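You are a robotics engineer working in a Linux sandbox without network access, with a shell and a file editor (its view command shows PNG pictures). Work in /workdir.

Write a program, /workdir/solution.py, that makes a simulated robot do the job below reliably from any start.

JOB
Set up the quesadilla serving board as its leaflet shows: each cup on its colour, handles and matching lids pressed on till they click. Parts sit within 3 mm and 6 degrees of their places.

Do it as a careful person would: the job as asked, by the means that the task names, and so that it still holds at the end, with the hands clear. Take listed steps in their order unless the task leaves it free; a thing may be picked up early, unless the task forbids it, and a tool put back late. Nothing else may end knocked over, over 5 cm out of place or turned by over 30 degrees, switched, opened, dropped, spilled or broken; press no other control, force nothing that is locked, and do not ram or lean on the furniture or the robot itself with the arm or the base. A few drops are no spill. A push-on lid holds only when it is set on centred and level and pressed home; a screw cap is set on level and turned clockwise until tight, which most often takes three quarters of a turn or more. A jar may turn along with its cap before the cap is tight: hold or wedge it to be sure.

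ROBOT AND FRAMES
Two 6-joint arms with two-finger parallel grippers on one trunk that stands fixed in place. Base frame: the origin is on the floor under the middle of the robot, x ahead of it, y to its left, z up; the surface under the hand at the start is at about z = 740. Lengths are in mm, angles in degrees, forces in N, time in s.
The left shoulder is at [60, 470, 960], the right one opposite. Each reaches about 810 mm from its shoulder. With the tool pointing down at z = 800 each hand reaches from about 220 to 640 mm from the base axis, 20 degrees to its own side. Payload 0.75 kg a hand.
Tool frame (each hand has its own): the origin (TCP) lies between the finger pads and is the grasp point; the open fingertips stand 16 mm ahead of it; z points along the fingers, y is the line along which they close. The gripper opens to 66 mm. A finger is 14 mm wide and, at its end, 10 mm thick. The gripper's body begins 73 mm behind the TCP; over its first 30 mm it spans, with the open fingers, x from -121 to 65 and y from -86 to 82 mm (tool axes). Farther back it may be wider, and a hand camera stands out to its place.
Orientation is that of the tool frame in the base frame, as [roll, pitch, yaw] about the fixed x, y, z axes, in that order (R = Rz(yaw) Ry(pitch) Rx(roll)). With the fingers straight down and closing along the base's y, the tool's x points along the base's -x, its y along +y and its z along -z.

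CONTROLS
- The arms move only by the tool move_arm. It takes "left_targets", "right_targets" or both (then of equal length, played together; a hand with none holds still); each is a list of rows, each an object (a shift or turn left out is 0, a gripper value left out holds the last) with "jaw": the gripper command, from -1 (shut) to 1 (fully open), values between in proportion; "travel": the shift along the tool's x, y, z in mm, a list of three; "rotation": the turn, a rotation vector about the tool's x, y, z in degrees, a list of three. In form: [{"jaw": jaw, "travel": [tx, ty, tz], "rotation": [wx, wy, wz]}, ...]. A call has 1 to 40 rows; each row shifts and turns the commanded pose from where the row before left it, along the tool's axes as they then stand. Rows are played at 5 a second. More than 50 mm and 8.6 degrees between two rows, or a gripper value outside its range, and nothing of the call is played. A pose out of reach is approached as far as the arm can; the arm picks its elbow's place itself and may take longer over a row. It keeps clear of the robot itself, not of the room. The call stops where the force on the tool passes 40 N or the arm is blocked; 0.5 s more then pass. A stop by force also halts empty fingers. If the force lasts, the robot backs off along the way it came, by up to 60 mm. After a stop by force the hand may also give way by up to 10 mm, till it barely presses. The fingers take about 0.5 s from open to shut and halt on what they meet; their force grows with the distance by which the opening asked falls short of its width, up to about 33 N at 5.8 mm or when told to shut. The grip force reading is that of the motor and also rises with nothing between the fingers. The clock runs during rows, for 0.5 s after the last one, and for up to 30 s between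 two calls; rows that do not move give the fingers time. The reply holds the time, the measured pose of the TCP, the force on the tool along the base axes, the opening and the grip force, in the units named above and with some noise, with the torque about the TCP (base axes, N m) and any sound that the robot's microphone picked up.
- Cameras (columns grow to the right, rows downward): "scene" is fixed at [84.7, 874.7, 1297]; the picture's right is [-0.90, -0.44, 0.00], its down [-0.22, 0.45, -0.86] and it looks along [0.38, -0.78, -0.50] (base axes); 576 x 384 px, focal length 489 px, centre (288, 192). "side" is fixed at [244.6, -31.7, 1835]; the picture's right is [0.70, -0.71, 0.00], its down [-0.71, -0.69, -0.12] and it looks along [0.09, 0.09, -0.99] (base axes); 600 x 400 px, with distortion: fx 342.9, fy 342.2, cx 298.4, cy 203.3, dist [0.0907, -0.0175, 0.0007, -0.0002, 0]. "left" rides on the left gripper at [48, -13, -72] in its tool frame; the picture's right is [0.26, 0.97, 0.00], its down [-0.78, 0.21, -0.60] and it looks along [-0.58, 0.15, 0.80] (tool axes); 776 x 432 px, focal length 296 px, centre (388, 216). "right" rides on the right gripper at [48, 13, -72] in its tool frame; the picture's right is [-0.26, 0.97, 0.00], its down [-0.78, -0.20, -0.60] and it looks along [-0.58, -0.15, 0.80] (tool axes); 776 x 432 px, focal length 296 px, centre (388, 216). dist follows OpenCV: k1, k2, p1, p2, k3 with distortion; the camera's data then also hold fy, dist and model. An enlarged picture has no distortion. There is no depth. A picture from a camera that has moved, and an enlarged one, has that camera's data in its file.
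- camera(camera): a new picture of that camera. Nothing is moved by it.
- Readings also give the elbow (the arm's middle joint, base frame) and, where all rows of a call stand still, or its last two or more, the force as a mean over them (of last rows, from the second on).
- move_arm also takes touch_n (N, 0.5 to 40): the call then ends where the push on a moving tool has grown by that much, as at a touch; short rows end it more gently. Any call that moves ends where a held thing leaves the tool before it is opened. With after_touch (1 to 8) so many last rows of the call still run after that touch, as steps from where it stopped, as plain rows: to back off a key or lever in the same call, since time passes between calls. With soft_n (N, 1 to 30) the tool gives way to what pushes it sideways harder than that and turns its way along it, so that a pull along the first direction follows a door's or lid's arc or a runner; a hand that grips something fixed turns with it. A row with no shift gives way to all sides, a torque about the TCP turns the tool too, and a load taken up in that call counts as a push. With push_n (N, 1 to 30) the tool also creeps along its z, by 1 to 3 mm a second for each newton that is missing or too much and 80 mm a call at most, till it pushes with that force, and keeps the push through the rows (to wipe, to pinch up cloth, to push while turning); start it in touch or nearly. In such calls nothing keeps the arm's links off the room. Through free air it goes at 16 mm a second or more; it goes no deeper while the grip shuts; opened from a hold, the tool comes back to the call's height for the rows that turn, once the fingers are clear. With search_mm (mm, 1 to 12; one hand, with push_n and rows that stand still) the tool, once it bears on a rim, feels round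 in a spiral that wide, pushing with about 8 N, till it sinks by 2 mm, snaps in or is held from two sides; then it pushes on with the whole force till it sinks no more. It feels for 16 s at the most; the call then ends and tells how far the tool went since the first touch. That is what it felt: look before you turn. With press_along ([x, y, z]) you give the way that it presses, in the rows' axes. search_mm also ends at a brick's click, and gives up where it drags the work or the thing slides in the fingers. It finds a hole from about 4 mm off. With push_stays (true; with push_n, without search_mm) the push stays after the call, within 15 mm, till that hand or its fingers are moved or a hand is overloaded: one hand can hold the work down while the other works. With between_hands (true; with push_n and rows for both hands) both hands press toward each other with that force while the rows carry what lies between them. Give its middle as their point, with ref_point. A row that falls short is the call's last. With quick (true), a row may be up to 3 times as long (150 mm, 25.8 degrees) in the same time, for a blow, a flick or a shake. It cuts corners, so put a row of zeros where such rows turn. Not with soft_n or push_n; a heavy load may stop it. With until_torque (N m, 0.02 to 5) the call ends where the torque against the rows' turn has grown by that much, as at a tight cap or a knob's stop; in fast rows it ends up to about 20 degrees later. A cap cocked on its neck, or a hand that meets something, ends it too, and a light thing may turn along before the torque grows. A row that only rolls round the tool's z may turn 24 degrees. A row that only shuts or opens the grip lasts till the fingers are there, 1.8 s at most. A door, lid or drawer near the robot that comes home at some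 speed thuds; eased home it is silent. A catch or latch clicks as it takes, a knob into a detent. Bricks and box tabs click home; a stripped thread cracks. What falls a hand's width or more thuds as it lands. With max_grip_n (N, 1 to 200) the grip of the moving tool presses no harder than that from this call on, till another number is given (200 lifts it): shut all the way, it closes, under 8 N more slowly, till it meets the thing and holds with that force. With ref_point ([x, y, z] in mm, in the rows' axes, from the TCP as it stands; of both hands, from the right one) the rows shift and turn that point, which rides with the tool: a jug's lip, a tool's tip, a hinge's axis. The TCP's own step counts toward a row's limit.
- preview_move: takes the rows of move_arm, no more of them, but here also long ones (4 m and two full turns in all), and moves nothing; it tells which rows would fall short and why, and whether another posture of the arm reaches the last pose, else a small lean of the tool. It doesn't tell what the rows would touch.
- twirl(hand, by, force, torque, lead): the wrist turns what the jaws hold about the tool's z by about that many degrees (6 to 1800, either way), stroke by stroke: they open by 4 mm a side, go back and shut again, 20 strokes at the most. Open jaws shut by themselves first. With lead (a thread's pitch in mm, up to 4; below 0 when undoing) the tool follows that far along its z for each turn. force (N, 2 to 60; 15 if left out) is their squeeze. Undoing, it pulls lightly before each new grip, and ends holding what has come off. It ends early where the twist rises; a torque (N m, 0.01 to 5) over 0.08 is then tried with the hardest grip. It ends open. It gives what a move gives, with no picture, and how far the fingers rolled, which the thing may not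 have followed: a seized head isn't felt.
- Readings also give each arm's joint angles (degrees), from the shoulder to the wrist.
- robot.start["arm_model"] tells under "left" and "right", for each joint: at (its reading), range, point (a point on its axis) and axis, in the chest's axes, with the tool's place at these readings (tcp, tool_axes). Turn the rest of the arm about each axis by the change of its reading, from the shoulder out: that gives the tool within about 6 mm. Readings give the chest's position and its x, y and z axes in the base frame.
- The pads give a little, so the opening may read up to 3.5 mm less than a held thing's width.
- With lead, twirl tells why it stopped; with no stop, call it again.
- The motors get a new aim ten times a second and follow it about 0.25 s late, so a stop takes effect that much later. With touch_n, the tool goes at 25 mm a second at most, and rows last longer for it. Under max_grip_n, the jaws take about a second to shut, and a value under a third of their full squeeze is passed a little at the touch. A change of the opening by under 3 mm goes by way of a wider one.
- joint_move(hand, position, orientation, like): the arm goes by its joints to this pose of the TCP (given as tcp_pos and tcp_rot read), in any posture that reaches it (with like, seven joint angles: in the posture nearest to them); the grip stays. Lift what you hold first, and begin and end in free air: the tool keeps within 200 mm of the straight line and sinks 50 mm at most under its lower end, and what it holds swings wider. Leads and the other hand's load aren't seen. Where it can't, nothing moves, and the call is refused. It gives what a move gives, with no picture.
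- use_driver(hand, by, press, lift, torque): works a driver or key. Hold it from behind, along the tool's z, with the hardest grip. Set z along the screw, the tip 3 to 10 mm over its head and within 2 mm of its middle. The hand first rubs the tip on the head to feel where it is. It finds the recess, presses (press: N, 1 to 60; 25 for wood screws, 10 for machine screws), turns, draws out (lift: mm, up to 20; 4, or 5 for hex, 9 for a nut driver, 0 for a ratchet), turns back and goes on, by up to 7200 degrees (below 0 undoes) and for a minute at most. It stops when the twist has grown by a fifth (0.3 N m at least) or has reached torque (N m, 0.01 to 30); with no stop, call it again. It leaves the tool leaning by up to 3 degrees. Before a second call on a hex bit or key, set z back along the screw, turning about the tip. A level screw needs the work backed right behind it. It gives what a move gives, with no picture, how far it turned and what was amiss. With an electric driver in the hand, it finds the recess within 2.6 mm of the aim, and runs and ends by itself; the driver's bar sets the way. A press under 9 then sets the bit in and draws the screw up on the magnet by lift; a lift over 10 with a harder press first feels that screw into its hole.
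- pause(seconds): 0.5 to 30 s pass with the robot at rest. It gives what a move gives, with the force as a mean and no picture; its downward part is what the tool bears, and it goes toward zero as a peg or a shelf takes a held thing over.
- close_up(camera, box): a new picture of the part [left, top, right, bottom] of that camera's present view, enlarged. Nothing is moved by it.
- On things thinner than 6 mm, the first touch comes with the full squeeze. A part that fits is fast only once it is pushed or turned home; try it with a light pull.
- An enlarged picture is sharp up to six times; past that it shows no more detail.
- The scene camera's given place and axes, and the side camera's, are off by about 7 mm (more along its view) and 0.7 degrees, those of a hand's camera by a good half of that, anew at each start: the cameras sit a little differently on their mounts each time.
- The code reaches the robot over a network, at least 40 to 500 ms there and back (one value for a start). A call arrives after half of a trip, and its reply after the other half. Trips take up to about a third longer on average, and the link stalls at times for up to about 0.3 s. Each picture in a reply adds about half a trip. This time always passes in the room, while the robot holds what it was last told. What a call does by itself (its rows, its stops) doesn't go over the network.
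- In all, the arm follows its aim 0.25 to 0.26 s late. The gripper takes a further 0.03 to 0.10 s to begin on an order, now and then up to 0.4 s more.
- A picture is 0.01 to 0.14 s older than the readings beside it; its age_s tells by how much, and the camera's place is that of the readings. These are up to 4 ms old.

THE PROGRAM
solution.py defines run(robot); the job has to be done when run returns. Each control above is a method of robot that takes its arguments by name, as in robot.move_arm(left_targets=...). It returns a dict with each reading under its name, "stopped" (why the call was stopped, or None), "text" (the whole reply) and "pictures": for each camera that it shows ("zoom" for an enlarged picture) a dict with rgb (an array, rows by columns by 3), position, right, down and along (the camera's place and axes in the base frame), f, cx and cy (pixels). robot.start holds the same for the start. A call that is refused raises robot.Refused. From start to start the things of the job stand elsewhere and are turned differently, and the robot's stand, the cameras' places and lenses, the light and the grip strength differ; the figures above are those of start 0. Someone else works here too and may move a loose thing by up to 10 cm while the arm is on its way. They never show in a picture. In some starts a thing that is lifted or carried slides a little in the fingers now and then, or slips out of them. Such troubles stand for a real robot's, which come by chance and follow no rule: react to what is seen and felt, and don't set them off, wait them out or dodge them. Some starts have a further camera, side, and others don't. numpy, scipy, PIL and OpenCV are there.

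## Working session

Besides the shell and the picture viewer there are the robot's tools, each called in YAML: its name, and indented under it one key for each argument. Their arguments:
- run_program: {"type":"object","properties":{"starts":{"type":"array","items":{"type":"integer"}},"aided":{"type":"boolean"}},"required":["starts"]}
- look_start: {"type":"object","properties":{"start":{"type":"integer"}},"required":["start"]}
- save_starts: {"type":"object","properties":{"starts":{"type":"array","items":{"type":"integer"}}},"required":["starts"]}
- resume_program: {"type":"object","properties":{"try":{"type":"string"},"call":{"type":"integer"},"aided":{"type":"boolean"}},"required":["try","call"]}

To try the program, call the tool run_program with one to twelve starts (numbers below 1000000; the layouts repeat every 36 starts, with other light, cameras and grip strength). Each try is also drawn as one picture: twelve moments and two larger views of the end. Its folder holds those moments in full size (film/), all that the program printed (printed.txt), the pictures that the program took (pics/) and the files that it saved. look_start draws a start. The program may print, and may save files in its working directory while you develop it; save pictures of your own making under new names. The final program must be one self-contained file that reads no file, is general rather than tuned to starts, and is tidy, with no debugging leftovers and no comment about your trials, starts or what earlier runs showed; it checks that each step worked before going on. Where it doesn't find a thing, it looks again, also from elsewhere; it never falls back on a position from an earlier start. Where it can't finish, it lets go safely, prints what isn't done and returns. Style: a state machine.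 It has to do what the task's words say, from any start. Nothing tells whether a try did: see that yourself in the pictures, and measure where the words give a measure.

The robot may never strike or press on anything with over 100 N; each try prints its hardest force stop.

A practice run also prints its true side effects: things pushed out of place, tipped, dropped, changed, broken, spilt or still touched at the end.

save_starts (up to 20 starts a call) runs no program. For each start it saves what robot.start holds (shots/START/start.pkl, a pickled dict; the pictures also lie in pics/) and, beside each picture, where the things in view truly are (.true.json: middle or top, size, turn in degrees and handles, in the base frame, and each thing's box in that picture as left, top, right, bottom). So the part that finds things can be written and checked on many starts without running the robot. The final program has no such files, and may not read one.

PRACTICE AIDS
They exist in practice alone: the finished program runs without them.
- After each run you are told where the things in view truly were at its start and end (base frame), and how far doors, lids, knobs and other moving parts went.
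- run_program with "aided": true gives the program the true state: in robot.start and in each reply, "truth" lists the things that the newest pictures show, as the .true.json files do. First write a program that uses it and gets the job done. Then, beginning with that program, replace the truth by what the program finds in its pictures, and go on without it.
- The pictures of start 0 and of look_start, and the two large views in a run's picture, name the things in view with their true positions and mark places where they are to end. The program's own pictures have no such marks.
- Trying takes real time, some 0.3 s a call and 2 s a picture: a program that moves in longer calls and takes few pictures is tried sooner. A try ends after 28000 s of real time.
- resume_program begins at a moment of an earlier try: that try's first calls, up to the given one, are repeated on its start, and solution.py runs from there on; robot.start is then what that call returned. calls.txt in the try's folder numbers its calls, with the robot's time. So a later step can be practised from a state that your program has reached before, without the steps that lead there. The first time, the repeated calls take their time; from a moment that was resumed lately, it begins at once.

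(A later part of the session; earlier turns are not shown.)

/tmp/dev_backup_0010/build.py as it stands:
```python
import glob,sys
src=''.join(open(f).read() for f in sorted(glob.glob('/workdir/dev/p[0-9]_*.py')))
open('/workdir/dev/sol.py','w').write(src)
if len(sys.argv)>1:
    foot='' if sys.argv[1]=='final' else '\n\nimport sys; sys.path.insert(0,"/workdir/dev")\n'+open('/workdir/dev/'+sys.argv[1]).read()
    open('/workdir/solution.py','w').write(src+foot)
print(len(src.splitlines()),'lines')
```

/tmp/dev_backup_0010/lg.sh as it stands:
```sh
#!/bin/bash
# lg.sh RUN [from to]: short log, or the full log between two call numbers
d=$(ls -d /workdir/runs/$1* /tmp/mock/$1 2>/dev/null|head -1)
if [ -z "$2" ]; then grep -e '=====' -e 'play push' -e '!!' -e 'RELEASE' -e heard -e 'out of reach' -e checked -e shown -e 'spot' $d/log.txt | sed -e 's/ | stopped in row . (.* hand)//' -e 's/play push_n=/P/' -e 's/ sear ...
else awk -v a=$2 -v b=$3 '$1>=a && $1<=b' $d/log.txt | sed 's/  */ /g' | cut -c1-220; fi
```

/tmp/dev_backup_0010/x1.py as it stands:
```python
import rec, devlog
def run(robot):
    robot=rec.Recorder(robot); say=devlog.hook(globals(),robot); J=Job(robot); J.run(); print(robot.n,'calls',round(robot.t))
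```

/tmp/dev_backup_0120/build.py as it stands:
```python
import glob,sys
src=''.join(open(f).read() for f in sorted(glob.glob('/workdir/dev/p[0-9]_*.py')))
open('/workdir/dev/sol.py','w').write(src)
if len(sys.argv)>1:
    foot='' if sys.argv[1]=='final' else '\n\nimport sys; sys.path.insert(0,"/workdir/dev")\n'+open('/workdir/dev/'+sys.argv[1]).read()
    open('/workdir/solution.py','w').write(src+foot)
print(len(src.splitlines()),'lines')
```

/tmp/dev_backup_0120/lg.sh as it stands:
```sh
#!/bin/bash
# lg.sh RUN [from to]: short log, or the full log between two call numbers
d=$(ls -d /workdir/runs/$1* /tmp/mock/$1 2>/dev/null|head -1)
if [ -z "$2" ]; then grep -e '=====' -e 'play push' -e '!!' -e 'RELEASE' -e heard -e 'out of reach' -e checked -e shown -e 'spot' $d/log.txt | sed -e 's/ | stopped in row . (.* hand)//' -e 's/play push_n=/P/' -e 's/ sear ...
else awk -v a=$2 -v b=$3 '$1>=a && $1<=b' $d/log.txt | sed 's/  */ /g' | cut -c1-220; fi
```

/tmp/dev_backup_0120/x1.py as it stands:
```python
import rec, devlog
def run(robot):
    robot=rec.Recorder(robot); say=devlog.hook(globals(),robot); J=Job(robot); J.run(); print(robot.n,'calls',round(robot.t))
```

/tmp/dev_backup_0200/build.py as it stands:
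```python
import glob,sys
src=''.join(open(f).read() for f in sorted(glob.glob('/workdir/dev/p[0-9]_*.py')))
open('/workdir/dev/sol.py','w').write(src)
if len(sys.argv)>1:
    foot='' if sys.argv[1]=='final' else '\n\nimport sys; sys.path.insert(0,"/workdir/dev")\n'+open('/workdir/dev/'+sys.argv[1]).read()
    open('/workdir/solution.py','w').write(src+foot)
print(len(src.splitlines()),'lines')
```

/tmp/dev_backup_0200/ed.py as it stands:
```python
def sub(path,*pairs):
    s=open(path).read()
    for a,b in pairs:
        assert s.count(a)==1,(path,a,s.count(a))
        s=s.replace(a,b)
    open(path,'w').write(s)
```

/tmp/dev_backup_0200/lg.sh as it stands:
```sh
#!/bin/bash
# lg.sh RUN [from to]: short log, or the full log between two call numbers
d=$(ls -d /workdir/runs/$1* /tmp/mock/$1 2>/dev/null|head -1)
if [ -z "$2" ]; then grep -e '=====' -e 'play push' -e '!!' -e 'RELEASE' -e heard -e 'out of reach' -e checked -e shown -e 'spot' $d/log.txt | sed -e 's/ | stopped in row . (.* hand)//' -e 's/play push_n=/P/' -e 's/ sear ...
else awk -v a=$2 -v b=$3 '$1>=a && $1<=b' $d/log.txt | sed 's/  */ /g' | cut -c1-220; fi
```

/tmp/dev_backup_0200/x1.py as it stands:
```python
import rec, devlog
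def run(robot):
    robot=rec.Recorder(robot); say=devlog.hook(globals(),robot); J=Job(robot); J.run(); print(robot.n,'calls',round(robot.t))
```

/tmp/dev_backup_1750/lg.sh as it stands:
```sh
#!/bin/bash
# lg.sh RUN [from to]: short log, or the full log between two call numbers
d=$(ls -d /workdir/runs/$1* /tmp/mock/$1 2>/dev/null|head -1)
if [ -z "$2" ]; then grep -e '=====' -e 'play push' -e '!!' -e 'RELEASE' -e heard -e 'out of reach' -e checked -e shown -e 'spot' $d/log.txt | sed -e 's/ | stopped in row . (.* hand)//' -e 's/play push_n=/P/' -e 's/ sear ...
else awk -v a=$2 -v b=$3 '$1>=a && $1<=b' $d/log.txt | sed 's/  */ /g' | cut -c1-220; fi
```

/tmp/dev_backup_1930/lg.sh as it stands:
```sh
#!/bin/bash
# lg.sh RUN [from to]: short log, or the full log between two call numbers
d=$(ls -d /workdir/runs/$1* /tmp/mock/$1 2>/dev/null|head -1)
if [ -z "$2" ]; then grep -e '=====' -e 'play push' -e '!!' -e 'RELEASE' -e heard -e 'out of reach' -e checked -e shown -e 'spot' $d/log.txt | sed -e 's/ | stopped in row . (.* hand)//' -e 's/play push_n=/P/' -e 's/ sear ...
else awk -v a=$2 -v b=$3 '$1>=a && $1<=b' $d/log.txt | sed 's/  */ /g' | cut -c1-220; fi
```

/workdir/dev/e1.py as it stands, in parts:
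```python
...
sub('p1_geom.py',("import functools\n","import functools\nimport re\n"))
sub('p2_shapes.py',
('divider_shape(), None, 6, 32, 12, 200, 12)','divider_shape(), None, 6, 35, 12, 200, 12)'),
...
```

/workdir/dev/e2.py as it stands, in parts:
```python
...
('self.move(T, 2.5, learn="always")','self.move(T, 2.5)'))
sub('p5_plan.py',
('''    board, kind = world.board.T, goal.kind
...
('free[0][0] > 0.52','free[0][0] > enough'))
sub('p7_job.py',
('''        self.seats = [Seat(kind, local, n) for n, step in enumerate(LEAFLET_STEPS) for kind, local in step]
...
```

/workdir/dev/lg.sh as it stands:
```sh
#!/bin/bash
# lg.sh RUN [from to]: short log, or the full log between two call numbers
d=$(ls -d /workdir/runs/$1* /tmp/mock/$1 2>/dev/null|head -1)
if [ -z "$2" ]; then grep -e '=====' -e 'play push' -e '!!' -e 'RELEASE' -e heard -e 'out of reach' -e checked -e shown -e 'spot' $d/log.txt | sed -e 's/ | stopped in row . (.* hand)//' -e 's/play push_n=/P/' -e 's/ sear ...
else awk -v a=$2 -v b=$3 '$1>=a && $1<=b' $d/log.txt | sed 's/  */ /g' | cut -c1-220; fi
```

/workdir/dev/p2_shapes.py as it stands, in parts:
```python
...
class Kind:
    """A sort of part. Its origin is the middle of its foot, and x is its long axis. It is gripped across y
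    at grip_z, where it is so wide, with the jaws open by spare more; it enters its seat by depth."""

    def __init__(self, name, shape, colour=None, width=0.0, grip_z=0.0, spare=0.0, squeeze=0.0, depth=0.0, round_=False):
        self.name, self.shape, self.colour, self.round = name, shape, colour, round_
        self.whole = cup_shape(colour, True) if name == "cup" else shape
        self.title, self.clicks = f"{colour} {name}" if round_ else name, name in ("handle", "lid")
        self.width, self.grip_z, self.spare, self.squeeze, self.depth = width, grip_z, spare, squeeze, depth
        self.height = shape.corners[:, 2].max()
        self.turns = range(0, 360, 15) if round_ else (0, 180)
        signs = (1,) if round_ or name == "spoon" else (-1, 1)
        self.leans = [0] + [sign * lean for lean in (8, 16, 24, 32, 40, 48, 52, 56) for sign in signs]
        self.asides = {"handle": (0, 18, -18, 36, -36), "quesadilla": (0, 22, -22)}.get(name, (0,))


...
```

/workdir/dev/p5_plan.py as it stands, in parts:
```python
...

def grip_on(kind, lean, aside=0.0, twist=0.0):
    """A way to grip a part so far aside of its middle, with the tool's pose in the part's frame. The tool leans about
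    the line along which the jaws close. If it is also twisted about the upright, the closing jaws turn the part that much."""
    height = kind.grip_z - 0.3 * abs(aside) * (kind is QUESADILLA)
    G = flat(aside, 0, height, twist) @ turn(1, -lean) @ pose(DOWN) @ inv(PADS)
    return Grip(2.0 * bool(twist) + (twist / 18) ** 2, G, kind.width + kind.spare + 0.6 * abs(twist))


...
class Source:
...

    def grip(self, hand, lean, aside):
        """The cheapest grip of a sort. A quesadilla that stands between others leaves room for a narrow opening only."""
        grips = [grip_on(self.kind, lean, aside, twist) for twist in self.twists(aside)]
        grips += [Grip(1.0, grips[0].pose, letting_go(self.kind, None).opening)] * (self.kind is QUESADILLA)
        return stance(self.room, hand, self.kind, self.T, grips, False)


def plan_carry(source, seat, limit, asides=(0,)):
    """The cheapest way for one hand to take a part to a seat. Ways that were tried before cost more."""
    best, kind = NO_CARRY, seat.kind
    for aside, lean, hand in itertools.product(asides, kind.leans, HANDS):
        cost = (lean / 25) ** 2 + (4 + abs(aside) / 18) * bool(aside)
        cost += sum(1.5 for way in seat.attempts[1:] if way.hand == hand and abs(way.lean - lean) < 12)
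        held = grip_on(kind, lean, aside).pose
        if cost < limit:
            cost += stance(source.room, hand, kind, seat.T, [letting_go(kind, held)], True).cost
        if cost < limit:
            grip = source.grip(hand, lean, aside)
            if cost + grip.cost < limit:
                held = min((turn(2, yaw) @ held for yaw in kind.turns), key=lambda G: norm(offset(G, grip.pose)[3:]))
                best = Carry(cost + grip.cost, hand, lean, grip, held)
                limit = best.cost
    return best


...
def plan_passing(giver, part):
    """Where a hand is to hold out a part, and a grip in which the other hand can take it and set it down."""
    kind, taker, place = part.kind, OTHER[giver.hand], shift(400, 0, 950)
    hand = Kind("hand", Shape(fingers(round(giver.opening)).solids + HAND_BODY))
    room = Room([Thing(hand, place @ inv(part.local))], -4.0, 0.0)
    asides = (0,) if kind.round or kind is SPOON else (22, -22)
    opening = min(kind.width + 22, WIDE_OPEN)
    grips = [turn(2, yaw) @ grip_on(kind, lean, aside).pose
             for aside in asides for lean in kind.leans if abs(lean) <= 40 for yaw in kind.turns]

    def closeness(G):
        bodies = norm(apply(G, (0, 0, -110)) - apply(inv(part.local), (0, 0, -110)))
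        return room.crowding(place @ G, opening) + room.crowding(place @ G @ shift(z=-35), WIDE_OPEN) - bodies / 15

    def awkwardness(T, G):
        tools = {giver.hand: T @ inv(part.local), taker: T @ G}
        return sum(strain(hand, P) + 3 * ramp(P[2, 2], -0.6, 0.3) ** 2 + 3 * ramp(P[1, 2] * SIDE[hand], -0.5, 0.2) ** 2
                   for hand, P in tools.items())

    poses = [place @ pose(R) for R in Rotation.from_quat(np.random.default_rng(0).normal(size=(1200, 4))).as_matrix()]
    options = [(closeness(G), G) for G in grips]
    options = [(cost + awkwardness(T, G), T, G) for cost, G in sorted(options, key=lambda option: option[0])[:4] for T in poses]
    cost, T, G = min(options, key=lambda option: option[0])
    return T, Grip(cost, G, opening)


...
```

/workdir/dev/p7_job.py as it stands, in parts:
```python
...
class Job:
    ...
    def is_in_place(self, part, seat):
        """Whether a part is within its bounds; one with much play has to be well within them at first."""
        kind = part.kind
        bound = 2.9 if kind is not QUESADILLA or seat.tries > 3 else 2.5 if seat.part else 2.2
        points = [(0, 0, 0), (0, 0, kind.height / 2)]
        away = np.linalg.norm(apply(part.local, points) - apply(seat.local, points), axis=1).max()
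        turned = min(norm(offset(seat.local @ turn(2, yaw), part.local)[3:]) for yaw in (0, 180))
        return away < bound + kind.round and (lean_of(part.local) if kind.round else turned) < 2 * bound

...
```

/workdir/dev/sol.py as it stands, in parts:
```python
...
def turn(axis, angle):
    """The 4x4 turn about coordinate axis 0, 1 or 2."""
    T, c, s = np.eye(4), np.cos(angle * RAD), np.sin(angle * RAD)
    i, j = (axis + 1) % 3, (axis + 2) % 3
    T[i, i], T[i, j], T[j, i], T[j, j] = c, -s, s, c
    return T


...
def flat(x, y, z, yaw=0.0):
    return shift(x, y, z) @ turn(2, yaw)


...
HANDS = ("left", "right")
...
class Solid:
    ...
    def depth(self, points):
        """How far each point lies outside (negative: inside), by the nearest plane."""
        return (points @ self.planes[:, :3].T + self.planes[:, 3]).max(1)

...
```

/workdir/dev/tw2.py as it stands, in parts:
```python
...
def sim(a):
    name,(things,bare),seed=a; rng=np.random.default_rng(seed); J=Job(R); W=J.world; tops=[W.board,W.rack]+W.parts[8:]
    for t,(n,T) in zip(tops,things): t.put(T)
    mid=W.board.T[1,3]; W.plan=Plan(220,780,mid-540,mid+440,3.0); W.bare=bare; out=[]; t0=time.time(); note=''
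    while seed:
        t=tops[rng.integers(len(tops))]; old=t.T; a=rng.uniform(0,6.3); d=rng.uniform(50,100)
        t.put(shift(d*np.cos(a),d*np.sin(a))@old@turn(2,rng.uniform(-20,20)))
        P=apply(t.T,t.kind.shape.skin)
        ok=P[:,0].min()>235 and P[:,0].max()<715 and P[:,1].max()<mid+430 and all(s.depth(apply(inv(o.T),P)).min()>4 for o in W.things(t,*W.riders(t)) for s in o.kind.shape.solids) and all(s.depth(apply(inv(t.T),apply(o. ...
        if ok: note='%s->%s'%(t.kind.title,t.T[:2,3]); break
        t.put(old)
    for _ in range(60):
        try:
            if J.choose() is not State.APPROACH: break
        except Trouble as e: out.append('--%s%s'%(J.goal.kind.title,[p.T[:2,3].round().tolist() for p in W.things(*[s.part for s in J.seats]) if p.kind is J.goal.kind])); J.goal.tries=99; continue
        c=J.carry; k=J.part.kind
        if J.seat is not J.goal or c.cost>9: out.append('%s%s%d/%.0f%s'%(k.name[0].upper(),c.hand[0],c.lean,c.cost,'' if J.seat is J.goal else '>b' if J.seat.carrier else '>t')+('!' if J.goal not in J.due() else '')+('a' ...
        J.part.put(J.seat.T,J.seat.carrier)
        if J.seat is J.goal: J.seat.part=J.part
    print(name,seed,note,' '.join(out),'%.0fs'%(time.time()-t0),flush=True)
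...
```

```bash
cd /workdir/dev; rm -rf /tmp/dev_backup_0345; mkdir /tmp/dev_backup_0345; cp p*.py /tmp/dev_backup_0345; cat > e.py <<'E'
from ed import sub
sub('p2_shapes.py',
('''    at grip_z, where it is so wide, with the jaws open by spare more; it enters its seat by depth."""''',
 '''    at grip_z, where it is so wide, with the jaws open by spare more; it enters its seat by depth. Its turns leave it
    looking the same. A spoon has none, since its hollow faces one way, but it can be gripped from two sides."""'''),
('''        self.turns = range(0, 360, 15) if round_ else (0, 180)
''','''        self.turns = range(0, 360, 15) if round_ else (0,) if name == "spoon" else (0, 180)
        self.sides = (0, 180) if name == "spoon" else (0,)
'''))
sub('p5_plan.py',
('''def grip_on(kind, lean, aside=0.0, twist=0.0):''','''def grip_on(kind, lean, aside, side, twist=0.0):'''),
('''    G = flat(aside, 0, height, twist) @''','''    G = flat(aside, 0, height, side + twist) @'''),
('''    def grip(self, hand, lean, aside):''','''    def grip(self, hand, lean, aside, side):'''),
('''[grip_on(self.kind, lean, aside, twist) for''','''[grip_on(self.kind, lean, aside, side, twist) for'''),
('''    for aside, lean, hand in itertools.product(asides, kind.leans, HANDS):''','''    for aside, lean, side, hand in itertools.product(asides, kind.leans, kind.sides, HANDS):'''),
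('''        held = grip_on(kind, lean, aside).pose
''','''        held = grip_on(kind, lean, aside, side).pose
'''),
('''source.grip(hand, lean, aside)''','''source.grip(hand, lean, aside, side)'''),
('''    grips = [turn(2, yaw) @ grip_on(kind, lean, aside).pose
             for aside in asides for lean in kind.leans if abs(lean) <= 40 for yaw in kind.turns]''',
'''    grips = [turn(2, yaw) @ grip_on(kind, lean, aside, side).pose
             for aside, lean, side, yaw in itertools.product(asides, kind.leans, kind.sides, kind.turns) if abs(lean) <= 40]'''))
sub('p7_job.py',
('''[3:]) for yaw in (0, 180))''','''[3:]) for yaw in kind.turns)'''))
E
python e.py; python build.py; grep -n "grip_on" *.py | grep -v "^sol\|^p5\|^e.py" | head; sed -i "s/if J.seat is not J.goal or c.cost>9:/if J.seat is not J.goal or c.cost>9 or k is SPOON:/" tw2.py; OMP_NUM_THREADS=1 timeout 560 python tw2.py 0
```

```text
2246 lines
t19.py:12:    held=grip_on(SPOON,lean).pose
t27.py:17:         g=S.grip_on(S.HANDLE,lean,sg*aside,tw)
t27.py:27:    g=S.grip_on(S.HANDLE,-lean,-36,0); P=h.T@g.pose
t27.py:29:    g=S.grip_on(S.HANDLE,lean,36,0); P=h.T@S.turn(2,180)@g.pose
t28.py:15:    print(stop.T[:3,3],round(yaw_of(stop.T)),[round(stance(src.room,'right',HANDLE,stop.T,[letting_go(HANDLE,grip_on(HANDLE,l,a).pose)],True).cost,1) for l,a in ((48,36),(-48,-36),(48,-36),(-48,36))],round(plan_carry(Source(src.room,stop),goal,99).cost,1))
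t28.py:23:            g=grip_on(HANDLE,lean,a,tw); P=h.T@turn(2,yaw)@g.pose; q=inverse(hand,P)
t4.py:9:    for h in HANDS: print('src',p.T[:2,3],h,' '.join('%4.1f'%stance(room,h,SPOON,p.T,[grip_on(SPOON,l)],False).cost for l in range(-56,57,8)))
t4.py:12:    for h in HANDS: print('dst',s.T[:2,3],h,' '.join('%4.1f'%stance(room,h,SPOON,s.T,[letting_go(SPOON,grip_on(SPOON,l).pose)],True).cost for l in range(-56,57,8)))
1 0  Dl8/0>b Sr32/3 Sl0/0>b Sr32/3 Sl0/0>b Sr32/3 5s
0 0  Hr40/10>bw36 Sl24/2 Sl8/1 Sl0/0 Ql40/10>bw36 17s
2 0  Dl-16/1>b Sr32/3 Sl0/0>b Sr32/3 Sl0/0>b Sr32/3 Ql16/0>b Qr24/11w12 14s
4 0  Sl24/2 Sl8/1 Sl0/0 Ql-24/15w36 8s
5 0  Sl32/3 Sl16/1 Sl8/1 3s
6 0  Sl24/2>b Sr8/0 Sl32/3 Sl24/2 Qr24/2>b Ql40/4>b 16s
7 0  Sl16/1 Sl8/0 Sl0/0 3s
3 0  Dl8/1>b Sr32/2 Sl0/0>b Sr32/3 Sl0/0>b Sr32/3 Ql0/0>b Qr-24/9 Ql-24/17w36 35s
8 0  Cl48/11 Sl32/3 Sl24/2 Sl8/1 Ql-24/17w48 11s
9 0  Cr48/12 Sl16/1>b Sr16/1 Sl32/3 Sl16/1 Ql52/14>bw36 14s
10 0  Hr40/10w12 Sr32/2 Sr40/5 Sl40/7 6s
11 0  Sl40/6 Sl24/2 Sl16/1 Ql24/11w24 Ql-24/12w24 13s
13 0  Sl32/5 Sl24/3 Sl24/2 Ql24/10w24 Ql-24/15w36 20s
12 0  Dl-16/1>b Sr32/3 Sl0/0>b Sr32/3 Sl0/0>b Sr32/4 Ql8/0>b Qr48/11>tw36 Ql40/15>bw48 49s
14 0  Hl40/11w36 Dl-16/1>b Dl-16/1>b Ll52/14 Sl0/1 Sl0/1 Sl0/1 Ql8/1>b Ql8/0>b 23s
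16 0  Sl24/2>b Sr0/0 Sl32/3 Sl24/2 3s
15 0  Hr16/1>b Hl40/11w36 Sl40/7 Sl32/3 Sl24/2 Ql24/14w36 Ql48/11>bw36 18s
17 0  Sl32/4 Sl24/2 Sl16/1 Ql-24/10w12 8s
18 0  Hr0/0>b Sr40/6 Sl40/6 Sl32/3 Ql24/13w36 Qr40/10>bw36 26s
19 0  Hr48/13w24 Dl-16/3>b Dl-16/3>b Dl-16/3>b Sr24/2 Sr40/4 Sl0/0>b Sr24/2 Ql24/1>b Ql16/1>b Ql16/1>b Qr40/5>t 31s
21 0  Hr40/11w36 Cl48/9 Sl32/3 Sl16/2 Sl8/1 6s
20 0  Hr-32/5>bw12 Hr40/8>bw24 Sr32/2 Sr40/6 Sl40/7 Qr48/8>b 19s
22 0  Sl40/7 Sl32/3 Sl24/2 Ql32/3>b 10s
24 0  Hr40/7>b Hr40/16>baw24 Sl32/3 Sl16/2 Sl8/1 Ql48/17>bw48 18s
23 0  Hl-32/10w36 Cr52/13 Sl24/2 Sl16/1 Sl8/1 Ql-24/11w12 23s
26 0  Hl48/16w36 Dl-16/1>b Sr32/4 Sl0/0>b Sr32/4 Sl0/0>b Sr32/4 Ql-24/13w24 18s
27 0  Hl32/9w36 Sl24/2>b Sr0/0 Sl32/3 Sl24/2 Ql40/4>b 8s
28 0  Hl48/14w24 Sl32/3 Sl16/1 Sl8/1 Ql-24/11w24 11s
29 0  Hl40/9>bw12 Dl8/0>b Sr32/3 Sl0/0>b Sr32/4 Sl0/0>b Sr32/4 10s
30 0  Hl40/14w48 Sl24/3>b Sr8/0 Sl32/4 Sl24/3 5s
25 0  Hl32/15>baw24 Hl52/25>bw48 Cr52/12 Cr48/15 Sl16/1>b Sr32/3 Sl32/3 Sl16/1 Ql24/9w12 Ql-24/16w36 62s
31 0  Sl40/6 Sl32/3 Sl16/1 Ql40/7>bw24 7s
32 0  Hr40/13>bw48 Hl40/20w48 Sl24/2>b Sr8/0 Sl32/3 Sl24/2 Ql24/10w12 16s
33 0  Hr16/1>b Hr40/7>bw12 Sr40/6 Sl40/6 Sl32/3 Ql40/13>bw48 15s
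34 0  Sl40/6 Sl32/3 Sl24/2 Ql-24/14w36 8s
```

```bash
cd /workdir/dev; python build.py x1.py; df -h /workdir /tmp | cat
```

```text
2246 lines
Filesystem      Size  Used Avail Use% Mounted on
/dev/vda        252G   22G   61G  27% /
/dev/vda        252G   22G   61G  27% /
```

run_program:
  starts: [159,160,161,162,163,122,184,133]

```text
start 159: the program ran to its end; ended at 1279 s after 750 calls; force stops 0; side effects: none; picture: runs/036_start159/film.png
truly, at the start (base frame, mm): serving board middle [404.0, 29.0, 757.0], turned -89.0 degrees; divider middle [392.0, 348.0, 769.0], turned -94.0 degrees; divider middle [390.0, 318.0, 769.0], turned -94.0 degrees; divider middle [388.0, 288.0, 769.0], turned -94.0 degrees; divider middle [386.0, 258.0, 769.0], turned -94.0 degrees; divider middle [384.0, 228.0, 769.0], turned -94.0 degrees; dip spoon middle [312.0, 343.0, 786.0], turned -94.0 degrees; dip spoon middle [308.0, 294.0, 786.0], turned -94.0 degrees; dip spoon middle [305.0, 244.0, 786.0], turned -94.0 degrees; toasted quesadilla middle [643.0, 83.0, 766.0], turned 179.0 degrees; toasted quesadilla middle [529.0, 323.0, 770.0], turned -85.0 degrees; toasted quesadilla middle [664.0, 256.0, 766.0], turned 172.0 degrees; toasted quesadilla middle [611.0, 174.0, 766.0], turned 85.0 degrees; salsa cup middle [607.0, -124.0, 757.0], turned 6.0 degrees; sour cream cup middle [475.0, -190.0, 757.0], turned -129.0 degrees; guacamole cup middle [380.0, -347.0, 757.0], turned -103.0 degrees
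truly, at the end (base frame, mm): serving board middle [405.0, 29.0, 757.0], turned -89.0 degrees; divider middle [405.0, 54.0, 775.0], turned -89.0 degrees; divider middle [405.0, 83.0, 775.0], turned -89.0 degrees; divider middle [404.0, 112.0, 775.0], turned -89.0 degrees; divider middle [403.0, 141.0, 775.0], turned -88.0 degrees; divider middle [406.0, 25.0, 775.0], turned -89.0 degrees; dip spoon middle [469.0, -75.0, 790.0], turned -89.0 degrees; dip spoon middle [406.0, -75.0, 790.0], turned -89.0 degrees; dip spoon middle [344.0, -76.0, 790.0], turned -88.0 degrees; toasted quesadilla middle [401.0, 126.0, 790.0], turned -90.0 degrees; toasted quesadilla middle [405.0, 39.0, 790.0], turned -89.0 degrees; toasted quesadilla middle [403.0, 96.0, 790.0], turned -88.0 degrees; toasted quesadilla middle [403.0, 68.0, 790.0], turned 91.0 degrees; salsa cup middle [343.0, -25.0, 772.0], turned -22.0 degrees; sour cream cup middle [406.0, -24.0, 772.0], turned -114.0 degrees; guacamole cup middle [469.0, -23.0, 772.0], turned -162.0 degrees
447 INSERT: the spoon seems to have moved in the fingers
507 INSERT: the spoon seems to have moved in the fingers
750 750 calls 1094

start 160: the program ran to its end; ended at 1690 s after 964 calls; force stops 0; side effects: none; picture: runs/036_start160/film.png
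truly, at the start (base frame, mm): serving board middle [387.0, 12.0, 757.0], turned -88.0 degrees; divider middle [382.0, 328.0, 769.0], turned -98.0 degrees; divider middle [378.0, 298.0, 769.0], turned -98.0 degrees; divider middle [374.0, 268.0, 769.0], turned -98.0 degrees; divider middle [370.0, 239.0, 769.0], turned -98.0 degrees; divider middle [366.0, 209.0, 769.0], turned -98.0 degrees; dip spoon middle [301.0, 329.0, 786.0], turned -98.0 degrees; dip spoon middle [295.0, 279.0, 786.0], turned -98.0 degrees; dip spoon middle [288.0, 229.0, 786.0], turned -98.0 degrees; toasted quesadilla middle [550.0, 336.0, 770.0], turned -90.0 degrees; toasted quesadilla middle [459.0, 337.0, 766.0], turned 176.0 degrees; toasted quesadilla middle [672.0, 329.0, 766.0], turned 68.0 degrees; toasted quesadilla middle [550.0, 234.0, 770.0], turned -90.0 degrees; salsa cup middle [404.0, -234.0, 757.0], turned 86.0 degrees; sour cream cup middle [505.0, -374.0, 757.0], turned -100.0 degrees; guacamole cup middle [315.0, -214.0, 757.0], turned 16.0 degrees
truly, at the end (base frame, mm): serving board middle [388.0, 12.0, 757.0], turned -88.0 degrees; divider middle [387.0, 37.0, 775.0], turned -88.0 degrees; divider middle [385.0, 66.0, 775.0], turned -88.0 degrees; divider middle [385.0, 96.0, 775.0], turned -88.0 degrees; divider middle [383.0, 124.0, 775.0], turned -88.0 degrees; divider middle [387.0, 9.0, 775.0], turned -88.0 degrees; dip spoon middle [455.0, -90.0, 790.0], turned -89.0 degrees; dip spoon middle [392.0, -93.0, 790.0], turned -86.0 degrees; dip spoon middle [329.0, -95.0, 790.0], turned -88.0 degrees; toasted quesadilla middle [387.0, 23.0, 790.0], turned -88.0 degrees; toasted quesadilla middle [386.0, 53.0, 790.0], turned -88.0 degrees; toasted quesadilla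 middle [383.0, 110.0, 790.0], turned 92.0 degrees; toasted quesadilla middle [385.0, 82.0, 790.0], turned -88.0 degrees; salsa cup middle [327.0, -43.0, 772.0], turned 120.0 degrees; sour cream cup middle [389.0, -41.0, 772.0], turned 25.0 degrees; guacamole cup middle [453.0, -38.0, 772.0], turned 118.0 degrees
252 APPROACH: the green cup is not where it was
323 ALIGN: the right arm did not get there: stopped in row 9 (right hand): the held thing left the tool; the commanded pose is now the measured one
556 ALIGN: the spoon seems to have moved in the fingers
688 INSERT: the spoon does not go down into its place
964 964 calls 1344

start 161: the program ran to its end; ended at 1610 s after 764 calls; force stops 0; side effects: none; picture: runs/036_start161/film.png
truly, at the start (base frame, mm): serving board middle [376.0, 32.0, 757.0], turned -88.0 degrees; divider middle [391.0, 361.0, 769.0], turned -84.0 degrees; divider middle [394.0, 331.0, 769.0], turned -84.0 degrees; divider middle [397.0, 301.0, 769.0], turned -84.0 degrees; divider middle [400.0, 271.0, 769.0], turned -84.0 degrees; divider middle [403.0, 241.0, 769.0], turned -84.0 degrees; dip spoon middle [312.0, 343.0, 786.0], turned -84.0 degrees; dip spoon middle [317.0, 293.0, 786.0], turned -84.0 degrees; dip spoon middle [323.0, 243.0, 786.0], turned -84.0 degrees; toasted quesadilla middle [525.0, 342.0, 770.0], turned -94.0 degrees; toasted quesadilla middle [658.0, 328.0, 766.0], turned -151.0 degrees; toasted quesadilla middle [521.0, 274.0, 770.0], turned -94.0 degrees; toasted quesadilla middle [582.0, 71.0, 766.0], turned -174.0 degrees; salsa cup middle [594.0, -353.0, 757.0], turned -109.0 degrees; sour cream cup middle [435.0, -218.0, 757.0], turned 6.0 degrees; guacamole cup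 middle [509.0, -301.0, 757.0], turned -124.0 degrees
truly, at the end (base frame, mm): serving board middle [375.0, 34.0, 757.0], turned -88.0 degrees; divider middle [372.0, 146.0, 775.0], turned -88.0 degrees; divider middle [376.0, 29.0, 775.0], turned -88.0 degrees; divider middle [375.0, 59.0, 775.0], turned -87.0 degrees; divider middle [374.0, 87.0, 775.0], turned -88.0 degrees; divider middle [373.0, 117.0, 775.0], turned -88.0 degrees; dip spoon middle [443.0, -69.0, 790.0], turned -88.0 degrees; dip spoon middle [317.0, -73.0, 790.0], turned -88.0 degrees; dip spoon middle [380.0, -71.0, 790.0], turned -87.0 degrees; toasted quesadilla middle [373.0, 44.0, 790.0], turned -88.0 degrees; toasted quesadilla middle [372.0, 102.0, 790.0], turned -88.0 degrees; toasted quesadilla middle [372.0, 73.0, 790.0], turned -87.0 degrees; toasted quesadilla middle [372.0, 130.0, 790.0], turned 93.0 degrees; salsa cup middle [315.0, -22.0, 772.0], turned -91.0 degrees; sour cream cup middle [378.0, -20.0, 772.0], turned -22.0 degrees; guacamole cup middle [441.0, -17.0, 772.0], turned -48.0 degrees
436 INSERT: the spoon seems to have moved in the fingers
764 764 calls 1296

start 162: the program ran to its end; ended at 1620 s after 855 calls; force stops 0; side effects: none; picture: runs/036_start162/film.png
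truly, at the start (base frame, mm): serving board middle [389.0, -28.0, 757.0], turned -89.0 degrees; divider middle [397.0, 292.0, 769.0], turned -91.0 degrees; divider middle [397.0, 262.0, 769.0], turned -91.0 degrees; divider middle [396.0, 232.0, 769.0], turned -91.0 degrees; divider middle [396.0, 202.0, 769.0], turned -91.0 degrees; divider middle [395.0, 172.0, 769.0], turned -91.0 degrees; dip spoon middle [317.0, 283.0, 786.0], turned -91.0 degrees; dip spoon middle [316.0, 233.0, 786.0], turned -91.0 degrees; dip spoon middle [316.0, 183.0, 786.0], turned -91.0 degrees; toasted quesadilla middle [646.0, 179.0, 766.0], turned 175.0 degrees; toasted quesadilla middle [558.0, 90.0, 766.0], turned 13.0 degrees; toasted quesadilla middle [563.0, 228.0, 770.0], turned -87.0 degrees; toasted quesadilla middle [618.0, -92.0, 766.0], turned 17.0 degrees; salsa cup middle [367.0, -331.0, 757.0], turned -175.0 degrees; sour cream cup middle [608.0, -428.0, 757.0], turned -23.0 degrees; guacamole cup middle [395.0, -250.0, 757.0], turned 68.0 degrees
truly, at the end (base frame, mm): serving board middle [389.0, -28.0, 757.0], turned -89.0 degrees; divider middle [389.0, -32.0, 775.0], turned 91.0 degrees; divider middle [388.0, 55.0, 775.0], turned -89.0 degrees; divider middle [387.0, 84.0, 775.0], turned -89.0 degrees; divider middle [388.0, 25.0, 775.0], turned -89.0 degrees; divider middle [388.0, -3.0, 775.0], turned -89.0 degrees; dip spoon middle [391.0, -133.0, 790.0], turned -89.0 degrees; dip spoon middle [329.0, -134.0, 790.0], turned -89.0 degrees; dip spoon middle [454.0, -132.0, 790.0], turned -90.0 degrees; toasted quesadilla middle [386.0, 69.0, 790.0], turned -89.0 degrees; toasted quesadilla middle [389.0, 12.0, 790.0], turned 91.0 degrees; toasted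 quesadilla middle [388.0, -17.0, 790.0], turned -89.0 degrees; toasted quesadilla middle [387.0, 40.0, 790.0], turned -89.0 degrees; salsa cup middle [327.0, -82.0, 772.0], turned -143.0 degrees; sour cream cup middle [390.0, -82.0, 772.0], turned 11.0 degrees; guacamole cup middle [453.0, -80.0, 772.0], turned 39.0 degrees
307 APPROACH: the white cup is not where it was
472 INSERT: the spoon does not go down into its place
535 INSERT: the spoon does not go down into its place
855 855 calls 1261

start 163: the program ran to its end; ended at 2603 s after 1411 calls; force stops 1, the hardest at 42 N; side effects: none; picture: runs/036_start163/film.png
truly, at the start (base frame, mm): serving board middle [434.0, -129.0, 757.0], turned -90.0 degrees; divider middle [447.0, 195.0, 769.0], turned -90.0 degrees; divider middle [447.0, 165.0, 769.0], turned -90.0 degrees; divider middle [447.0, 135.0, 769.0], turned -90.0 degrees; divider middle [447.0, 105.0, 769.0], turned -90.0 degrees; divider middle [447.0, 75.0, 769.0], turned -90.0 degrees; dip spoon middle [367.0, 185.0, 786.0], turned -90.0 degrees; dip spoon middle [367.0, 135.0, 786.0], turned -90.0 degrees; dip spoon middle [367.0, 85.0, 786.0], turned -90.0 degrees; toasted quesadilla middle [606.0, 196.0, 770.0], turned -90.0 degrees; toasted quesadilla middle [520.0, 189.0, 766.0], turned 1.0 degrees; toasted quesadilla middle [317.0, 149.0, 766.0], turned -10.0 degrees; toasted quesadilla middle [628.0, -86.0, 766.0], turned 95.0 degrees; salsa cup middle [667.0, -326.0, 757.0], turned 107.0 degrees; sour cream cup middle [390.0, -419.0, 757.0], turned 18.0 degrees; guacamole cup middle [353.0, -507.0, 757.0], turned 27.0 degrees
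truly, at the end (base frame, mm): serving board middle [434.0, -130.0, 757.0], turned -90.0 degrees; divider middle [433.0, -134.0, 775.0], turned 90.0 degrees; divider middle [433.0, -104.0, 775.0], turned 90.0 degrees; divider middle [434.0, -76.0, 775.0], turned 91.0 degrees; divider middle [434.0, -18.0, 775.0], turned -90.0 degrees; divider middle [434.0, -47.0, 775.0], turned -90.0 degrees; dip spoon middle [371.0, -235.0, 790.0], turned -91.0 degrees; dip spoon middle [408.0, -240.0, 788.0], turned -24.0 degrees; dip spoon middle [497.0, -234.0, 790.0], turned -90.0 degrees; toasted quesadilla middle [435.0, -33.0, 790.0], turned -90.0 degrees; toasted quesadilla middle [435.0, -121.0, 790.0], turned -89.0 degrees; toasted quesadilla middle [434.0, -92.0, 790.0], turned -90.0 degrees; toasted quesadilla middle [434.0, -63.0, 790.0], turned 90.0 degrees; salsa cup middle [371.0, -183.0, 772.0], turned -164.0 degrees; sour cream cup middle [434.0, -185.0, 772.0], turned -41.0 degrees; guacamole cup middle [497.0, -184.0, 772.0], turned 55.0 degrees
97 INSERT: the handle did not click
351 INSERT: the divider does not go down into its place
402 INSERT: the divider does not go down into its place
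644 INSERT: the green lid did not click
738 INSERT: the spoon does not go down into its place
764 INSERT: the spoon does not go down into its place
894 ALIGN: the spoon seems to have moved in the fingers
915 INSERT: the spoon has left the fingers
936 GRASP: the right arm did not get there: stopped in row 4 (right hand): the force on the tool passed its limit at 42 N (the readings are from after the stop); the commanded pose is now the measured one
1012 CHOOSE: no way found to bring a spoon to its place
1023 CHOOSE: no way found to bring a spoon to its place
1216 ALIGN: the quesadilla seems to have moved in the fingers
1270 ALIGN: the quesadilla seems to have moved in the fingers
1410 Not done: a spoon is not in its place.
1411 1411 calls 1972

start 122: the program ran to its end; ended at 1867 s after 869 calls; force stops 0; side effects: none; picture: runs/036_start122/film.png
truly, at the start (base frame, mm): serving board middle [396.0, 14.0, 757.0], turned 94.0 degrees; divider middle [373.0, 336.0, 769.0], turned -86.0 degrees; divider middle [375.0, 307.0, 769.0], turned -86.0 degrees; divider middle [377.0, 277.0, 769.0], turned -86.0 degrees; divider middle [379.0, 247.0, 769.0], turned -86.0 degrees; divider middle [382.0, 217.0, 769.0], turned -86.0 degrees; dip spoon middle [294.0, 321.0, 786.0], turned -86.0 degrees; dip spoon middle [297.0, 271.0, 786.0], turned -86.0 degrees; dip spoon middle [301.0, 221.0, 786.0], turned -86.0 degrees; toasted quesadilla middle [581.0, 306.0, 770.0], turned -86.0 degrees; toasted quesadilla middle [584.0, 272.0, 770.0], turned -86.0 degrees; toasted quesadilla middle [518.0, 372.0, 766.0], turned -78.0 degrees; toasted quesadilla middle [589.0, 205.0, 770.0], turned -86.0 degrees; salsa cup middle [406.0, -203.0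, 757.0], turned 82.0 degrees; sour cream cup middle [526.0, -267.0, 757.0], turned 162.0 degrees; guacamole cup middle [316.0, -218.0, 757.0], turned 101.0 degrees
truly, at the end (base frame, mm): serving board middle [395.0, 12.0, 757.0], turned 94.0 degrees; divider middle [403.0, -100.0, 775.0], turned 94.0 degrees; divider middle [401.0, -70.0, 775.0], turned 94.0 degrees; divider middle [399.0, -42.0, 775.0], turned 94.0 degrees; divider middle [397.0, -13.0, 775.0], turned 94.0 degrees; divider middle [394.0, 17.0, 775.0], turned -86.0 degrees; dip spoon middle [388.0, 117.0, 790.0], turned 93.0 degrees; dip spoon middle [326.0, 112.0, 790.0], turned 93.0 degrees; dip spoon middle [451.0, 121.0, 790.0], turned 94.0 degrees; toasted quesadilla middle [397.0, -28.0, 790.0], turned -86.0 degrees; toasted quesadilla middle [396.0, 3.0, 790.0], turned -86.0 degrees; toasted quesadilla middle [401.0, -84.0, 790.0], turned 94.0 degrees; toasted quesadilla middle [399.0, -57.0, 790.0], turned 94.0 degrees; salsa cup middle [455.0, 71.0, 772.0], turned 25.0 degrees; sour cream cup middle [391.0, 67.0, 772.0], turned 151.0 degrees; guacamole cup middle [329.0, 62.0, 772.0], turned 45.0 degrees
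869 869 calls 1397

start 184: the program ran to its end; ended at 1177 s after 696 calls; force stops 0; side effects: none; picture: runs/036_start184/film.png
truly, at the start (base frame, mm): serving board middle [386.0, 115.0, 757.0], turned -92.0 degrees; divider middle [382.0, 452.0, 769.0], turned -97.0 degrees; divider middle [378.0, 423.0, 769.0], turned -97.0 degrees; divider middle [375.0, 393.0, 769.0], turned -97.0 degrees; divider middle [371.0, 363.0, 769.0], turned -97.0 degrees; divider middle [367.0, 333.0, 769.0], turned -97.0 degrees; dip spoon middle [302.0, 453.0, 786.0], turned -97.0 degrees; dip spoon middle [295.0, 403.0, 786.0], turned -97.0 degrees; dip spoon middle [289.0, 353.0, 786.0], turned -97.0 degrees; toasted quesadilla middle [523.0, 439.0, 770.0], turned -88.0 degrees; toasted quesadilla middle [696.0, 416.0, 766.0], turned 111.0 degrees; toasted quesadilla middle [531.0, 234.0, 766.0], turned 179.0 degrees; toasted quesadilla middle [656.0, 228.0, 766.0], turned -7.0 degrees; salsa cup middle [569.0, 66.0, 757.0], turned 132.0 degrees; sour cream cup middle [418.0, -124.0, 757.0], turned 50.0 degrees; guacamole cup middle [295.0, -120.0, 757.0], turned 125.0 degrees
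truly, at the end (base frame, mm): serving board middle [386.0, 114.0, 757.0], turned -92.0 degrees; divider middle [390.0, 197.0, 775.0], turned -92.0 degrees; divider middle [391.0, 226.0, 775.0], turned -92.0 degrees; divider middle [389.0, 168.0, 775.0], turned -92.0 degrees; divider middle [388.0, 139.0, 775.0], turned -92.0 degrees; divider middle [386.0, 110.0, 775.0], turned -92.0 degrees; dip spoon middle [319.0, 12.0, 790.0], turned -91.0 degrees; dip spoon middle [444.0, 7.0, 790.0], turned -92.0 degrees; dip spoon middle [381.0, 10.0, 790.0], turned -91.0 degrees; toasted quesadilla middle [386.0, 125.0, 790.0], turned -92.0 degrees; toasted quesadilla middle [389.0, 181.0, 790.0], turned -92.0 degrees; toasted quesadilla middle [388.0, 153.0, 790.0], turned -92.0 degrees; toasted quesadilla middle [390.0, 211.0, 790.0], turned -92.0 degrees; salsa cup middle [321.0, 64.0, 772.0], turned 175.0 degrees; sour cream cup middle [384.0, 61.0, 772.0], turned 109.0 degrees; guacamole cup middle [447.0, 58.0, 772.0], turned -179.0 degrees
696 696 calls 1028

start 133: the program ran to its end; ended at 1838 s after 959 calls; force stops 0; side effects: none; picture: runs/036_start133/film.png
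truly, at the start (base frame, mm): serving board middle [453.0, 72.0, 757.0], turned -87.0 degrees; divider middle [447.0, 395.0, 769.0], turned -90.0 degrees; divider middle [447.0, 365.0, 769.0], turned -90.0 degrees; divider middle [447.0, 335.0, 769.0], turned -90.0 degrees; divider middle [447.0, 305.0, 769.0], turned -90.0 degrees; divider middle [447.0, 275.0, 769.0], turned -90.0 degrees; dip spoon middle [367.0, 385.0, 786.0], turned -90.0 degrees; dip spoon middle [367.0, 335.0, 786.0], turned -90.0 degrees; dip spoon middle [367.0, 285.0, 786.0], turned -90.0 degrees; toasted quesadilla middle [699.0, 351.0, 766.0], turned 8.0 degrees; toasted quesadilla middle [503.0, 439.0, 766.0], turned -92.0 degrees; toasted quesadilla middle [605.0, 312.0, 770.0], turned -93.0 degrees; toasted quesadilla middle [612.0, 184.0, 766.0], turned 0.0 degrees; salsa cup middle [709.0, -140.0, 757.0], turned 171.0 degrees; sour cream cup middle [625.0, -40.0, 757.0], turned 75.0 degrees; guacamole cup middle [604.0, -296.0, 757.0], turned 12.0 degrees
truly, at the end (base frame, mm): serving board middle [452.0, 71.0, 757.0], turned -87.0 degrees; divider middle [450.0, 95.0, 775.0], turned -87.0 degrees; divider middle [450.0, 124.0, 775.0], turned -87.0 degrees; divider middle [448.0, 153.0, 775.0], turned -87.0 degrees; divider middle [446.0, 182.0, 775.0], turned -87.0 degrees; divider middle [453.0, 67.0, 775.0], turned 93.0 degrees; dip spoon middle [394.0, -37.0, 790.0], turned -88.0 degrees; dip spoon middle [457.0, -34.0, 790.0], turned -86.0 degrees; dip spoon middle [520.0, -30.0, 790.0], turned -88.0 degrees; toasted quesadilla middle [449.0, 140.0, 790.0], turned 92.0 degrees; toasted quesadilla middle [450.0, 81.0, 790.0], turned -87.0 degrees; toasted quesadilla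 middle [450.0, 112.0, 790.0], turned -88.0 degrees; toasted quesadilla middle [578.0, 180.0, 747.0], turned -176.0 degrees; salsa cup middle [391.0, 15.0, 772.0], turned 127.0 degrees; sour cream cup middle [455.0, 18.0, 772.0], turned 44.0 degrees; guacamole cup middle [518.0, 20.0, 772.0], turned 75.0 degrees
185 INSERT: the divider does not go down into its place
360 ALIGN: the white cup seems to have moved in the fingers
383 INSERT: the white cup does not go down into its place
647 INSERT: the spoon does not go down into its place
801 APPROACH: the quesadilla is not where it was
914 CHOOSE: no way found to bring a quesadilla to its place
928 CHOOSE: no way found to bring a quesadilla to its place
939 CHOOSE: no way found to bring a quesadilla to its place
958 Not done: a quesadilla is not in its place.
959 959 calls 1361
```

```bash
cd /workdir/dev; bash lg.sh 036_start163 | sed -n '/===== spoon/,$p' | head -70
```

```text
672 ===== spoon from [367.4 85.5 744.0] to [105.0 63.0] right cost 1.7 lean 24 open 31
694 P3 [ 502.6 -228.5 818.3] op 6.4 F [-2.1 -1.3 6.8] 
695 P7s3.0 [ 500.3 -227.1 799.7] op 6.4 F [-1.0 -2.4 6.6] went [-2.2, 1.2, -18.4]: sank
698 -- RELEASE height -3.0 off [1.2 0.9]
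713 checked spoon [-0.0 0.1 0.1 0.5 -0.9 -0.0] ok 
713 ===== spoon from [367.9 137.8 745.3] to [105.0 0.0] right cost 3.8 lean 40 open 31
736 P3 [ 437.0 -232.6 819.5] op 6.4 F [-3.3 -3.3 6.4] 
737 P7s3.0 [ 436.1 -229.4 802.3] op 6.3 F [-2.1 -0.1 1.0] went [-0.9, 2.9, -17.1]: sank
738 !! INSERT: the spoon does not go down into its place
750 shown spoon [ 6.9 -0.4 1.4 0.2 -6.2 -0.0]
761 P3 [ 440.1 -229.2 818.7] op 6.7 F [-3.6 -1.6 5.3] 
762 P7s3.5 [ 440.1 -229.5 814.6] op 6.7 F [-3.1 -0.8 5.8] went [-0.1, -0.1, -4.3]
764 !! INSERT: the spoon does not go down into its place
776 shown spoon [ 7.7 -0.3 4.9 0.2 -10.2 0.0]
787 P3 [ 438.6 -229.3 815.3] op 6.7 F [-3.6 -0.4 5.3] 
788 P7s4.0 [ 434.1 -230.0 796.7] op 6.7 F [-0.4 0.3 0.5] went [-4.9, -1.1, -18.3] | heard: pop: sank
791 -- RELEASE height -3.8 off [1.3 0.5]
807 checked spoon [-0.2 -0.1 0.1 1.1 -4.8 -0.8] NOT OK 
807 ===== handle from [ 438.0 -272.6 763.7] to [143.0 0.0] right cost 6.7 lean 32 open 32
815 play max_grip_n=200 [ 436.7 -270.9 806.9] op 12.9 F [-12.5 -4.3 1.0] heard: snap
818 P20 [ 436.7 -271.0 806.9] op 12.9 F [-12.9 -6.6 22.7] heard: snap
819 -- RELEASE height 0.1 off [-0.6 0.8]
824 checked handle [-0.7 0.2 0.0 -0.0 -0.0 0.0] ok 
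824 ===== red lid from [ 372.0 -182.0 783.8] to [ 54.0 -63.0] right cost 0.1 lean 0 open 34
837 P20 [ 379.4 -176.8 812.0] op 16.3 F [-9.4 -7.3 21.6] 
838 -- RELEASE height 0.6 off [3.0 5.4]
843 checked red lid [ -1.1 -0.2 0.4 0.0 0.0 180.0] ok 
843 ===== white lid from [ 437.7 -182.6 783.4] to [54.0 0.0] right cost 0.0 lean 0 open 34
856 P20 [ 442.2 -178.4 811.4] op 16.4 F [-12.6 -7.6 22.4] 
857 -- RELEASE height 0.3 off [0.8 2.6]
862 checked white lid [ 0.3 -0.4 0.2 0.0 0.0 120.0] ok 
862 ===== green lid from [ 499.9 -181.4 783.7] to [54.0 63.0] right cost 0.0 lean 0 open 34
874 P20 [ 505.0 -178.2 810.9] op 16.2 F [-5.1 -3.5 23.3] 
875 -- RELEASE height -0.9 off [0.0 1.0]
880 checked green lid [ -0.8 0.4 0.4 -0.0 -0.0 120.0] ok 
880 ===== spoon from [ 437.1 -234.0 748.4] to [105.0 0.0] right cost 0.0 lean 0 open 31
894 !! ALIGN: the spoon seems to have moved in the fingers
904 shown spoon [6.1 0.2 2.0 1.2 2.7 0.1]
914 P3 [ 437.1 -219.3 817.2] op 2.5 F [1.5 0.9 5.1] 
915 P7s5.0 [ 440.4 -224.5 811.4] op 0.0 F [-2.8 -2.6 -0.1] went [3.2, -5.3, -5.8]: the held thing left the tool
915 !! INSERT: the spoon has left the fingers
929 spot_fallen spoon 0.48[ 407.5 -245.0 792.1] lean 60 TRUE []
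929 ===== spoon from [ 427.0 -213.9 771.1] to [105.0 -63.0] right cost 6.7 lean 45 open 27
936 !! GRASP: the right arm did not get there: stopped in row 4 (right hand): the force on the tool passed its limit at 42 N (the readings are from after the stop); the c
940 ===== spoon from [366.5 186.6 746.1] to [ 50.0 -80.0] RELAY left cost 0.0 lean 0 open 31
964 P3 [364.6 83.3 799.5] op 6.6 F [-1.5 1.2 9.8] stops so far: 1, the hardest at 42 N
967 -- RELEASE height 0.2 off [ 1.0 -0.6]
971 ===== spoon from [364.4 85.7 744.2] to [105.0 -63.0] right cost 1.9 lean 24 open 31
994 P3 [ 374.3 -232.0 819.7] op 6.5 F [1.3 0.5 5.4] stops so far: 1, the hardest at 42 N
995 P7s3.5 [ 375.8 -233.8 802.6] op 6.5 F [-0.2 -1.7 2.2] went [1.6, -1.7, -17.3] | stops so far: 1, the hardest at 42 N: sank
998 -- RELEASE height -2.2 off [-1.0 0.1]
1012 checked spoon [-0.0 0.1 0.0 0.8 -0.4 -1.1] ok 
1012 !! CHOOSE: no way found to bring a spoon to its place
1023 spot_fallen spoon 0.53[ 410.5 -239.7 788.8] lean 60 TRUE []
1023 !! CHOOSE: no way found to bring a spoon to its place
1034 spot_fallen spoon 0.53[ 410.6 -239.8 788.9] lean 59 TRUE []
1034 ===== quesadilla from [519.9 190.9 740.8] to [-85.0 -72.0] RELAY left cost 0.6 lean 16 open 25
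1054 shown quesadilla [-0.3 -0.2 -0.4 -0.4 -1.9 0.2]
1065 -- RELEASE height 0.2 off [0.3 1.1]
1073 checked quesadilla [ 2.6 0.1 -0.0 0.0 0.0 0.4] - 
1073 ===== quesadilla from [363.2 -41.8 764.0] to [-10.5 0.0] right cost 3.1 lean 0 open 25
1093 shown quesadilla [ 2.5 0.2 -11.5 0.1 -0.1 -0.2]
1104 -- RELEASE height 0.8 off [-0.4 0.2]
1112 checked quesadilla [ 1.7 -1.0 -0.1 -0.0 0.0 0.3] ok 
1112 ===== quesadilla from [318.2 150.9 741.9] to [-85.0 -72.0] RELAY left cost 0.8 lean 16 open 25
1134 shown quesadilla [-1.3 -0.3 -6.6 -0.5 1.0 0.3]
1143 -- RELEASE height 0.5 off [0.1 0.2]
1151 checked quesadilla [ 1.2 0.1 -0.0 -0.0 -0.0 0.2] - 
1151 ===== quesadilla from [363.1 -43.4 764.3] to [-39.5 0.0] right cost 3.7 lean 0 open 25
1171 shown quesadilla [ 1.3 -0.4 0.3 -0.3 -1.0 -0.1]
```

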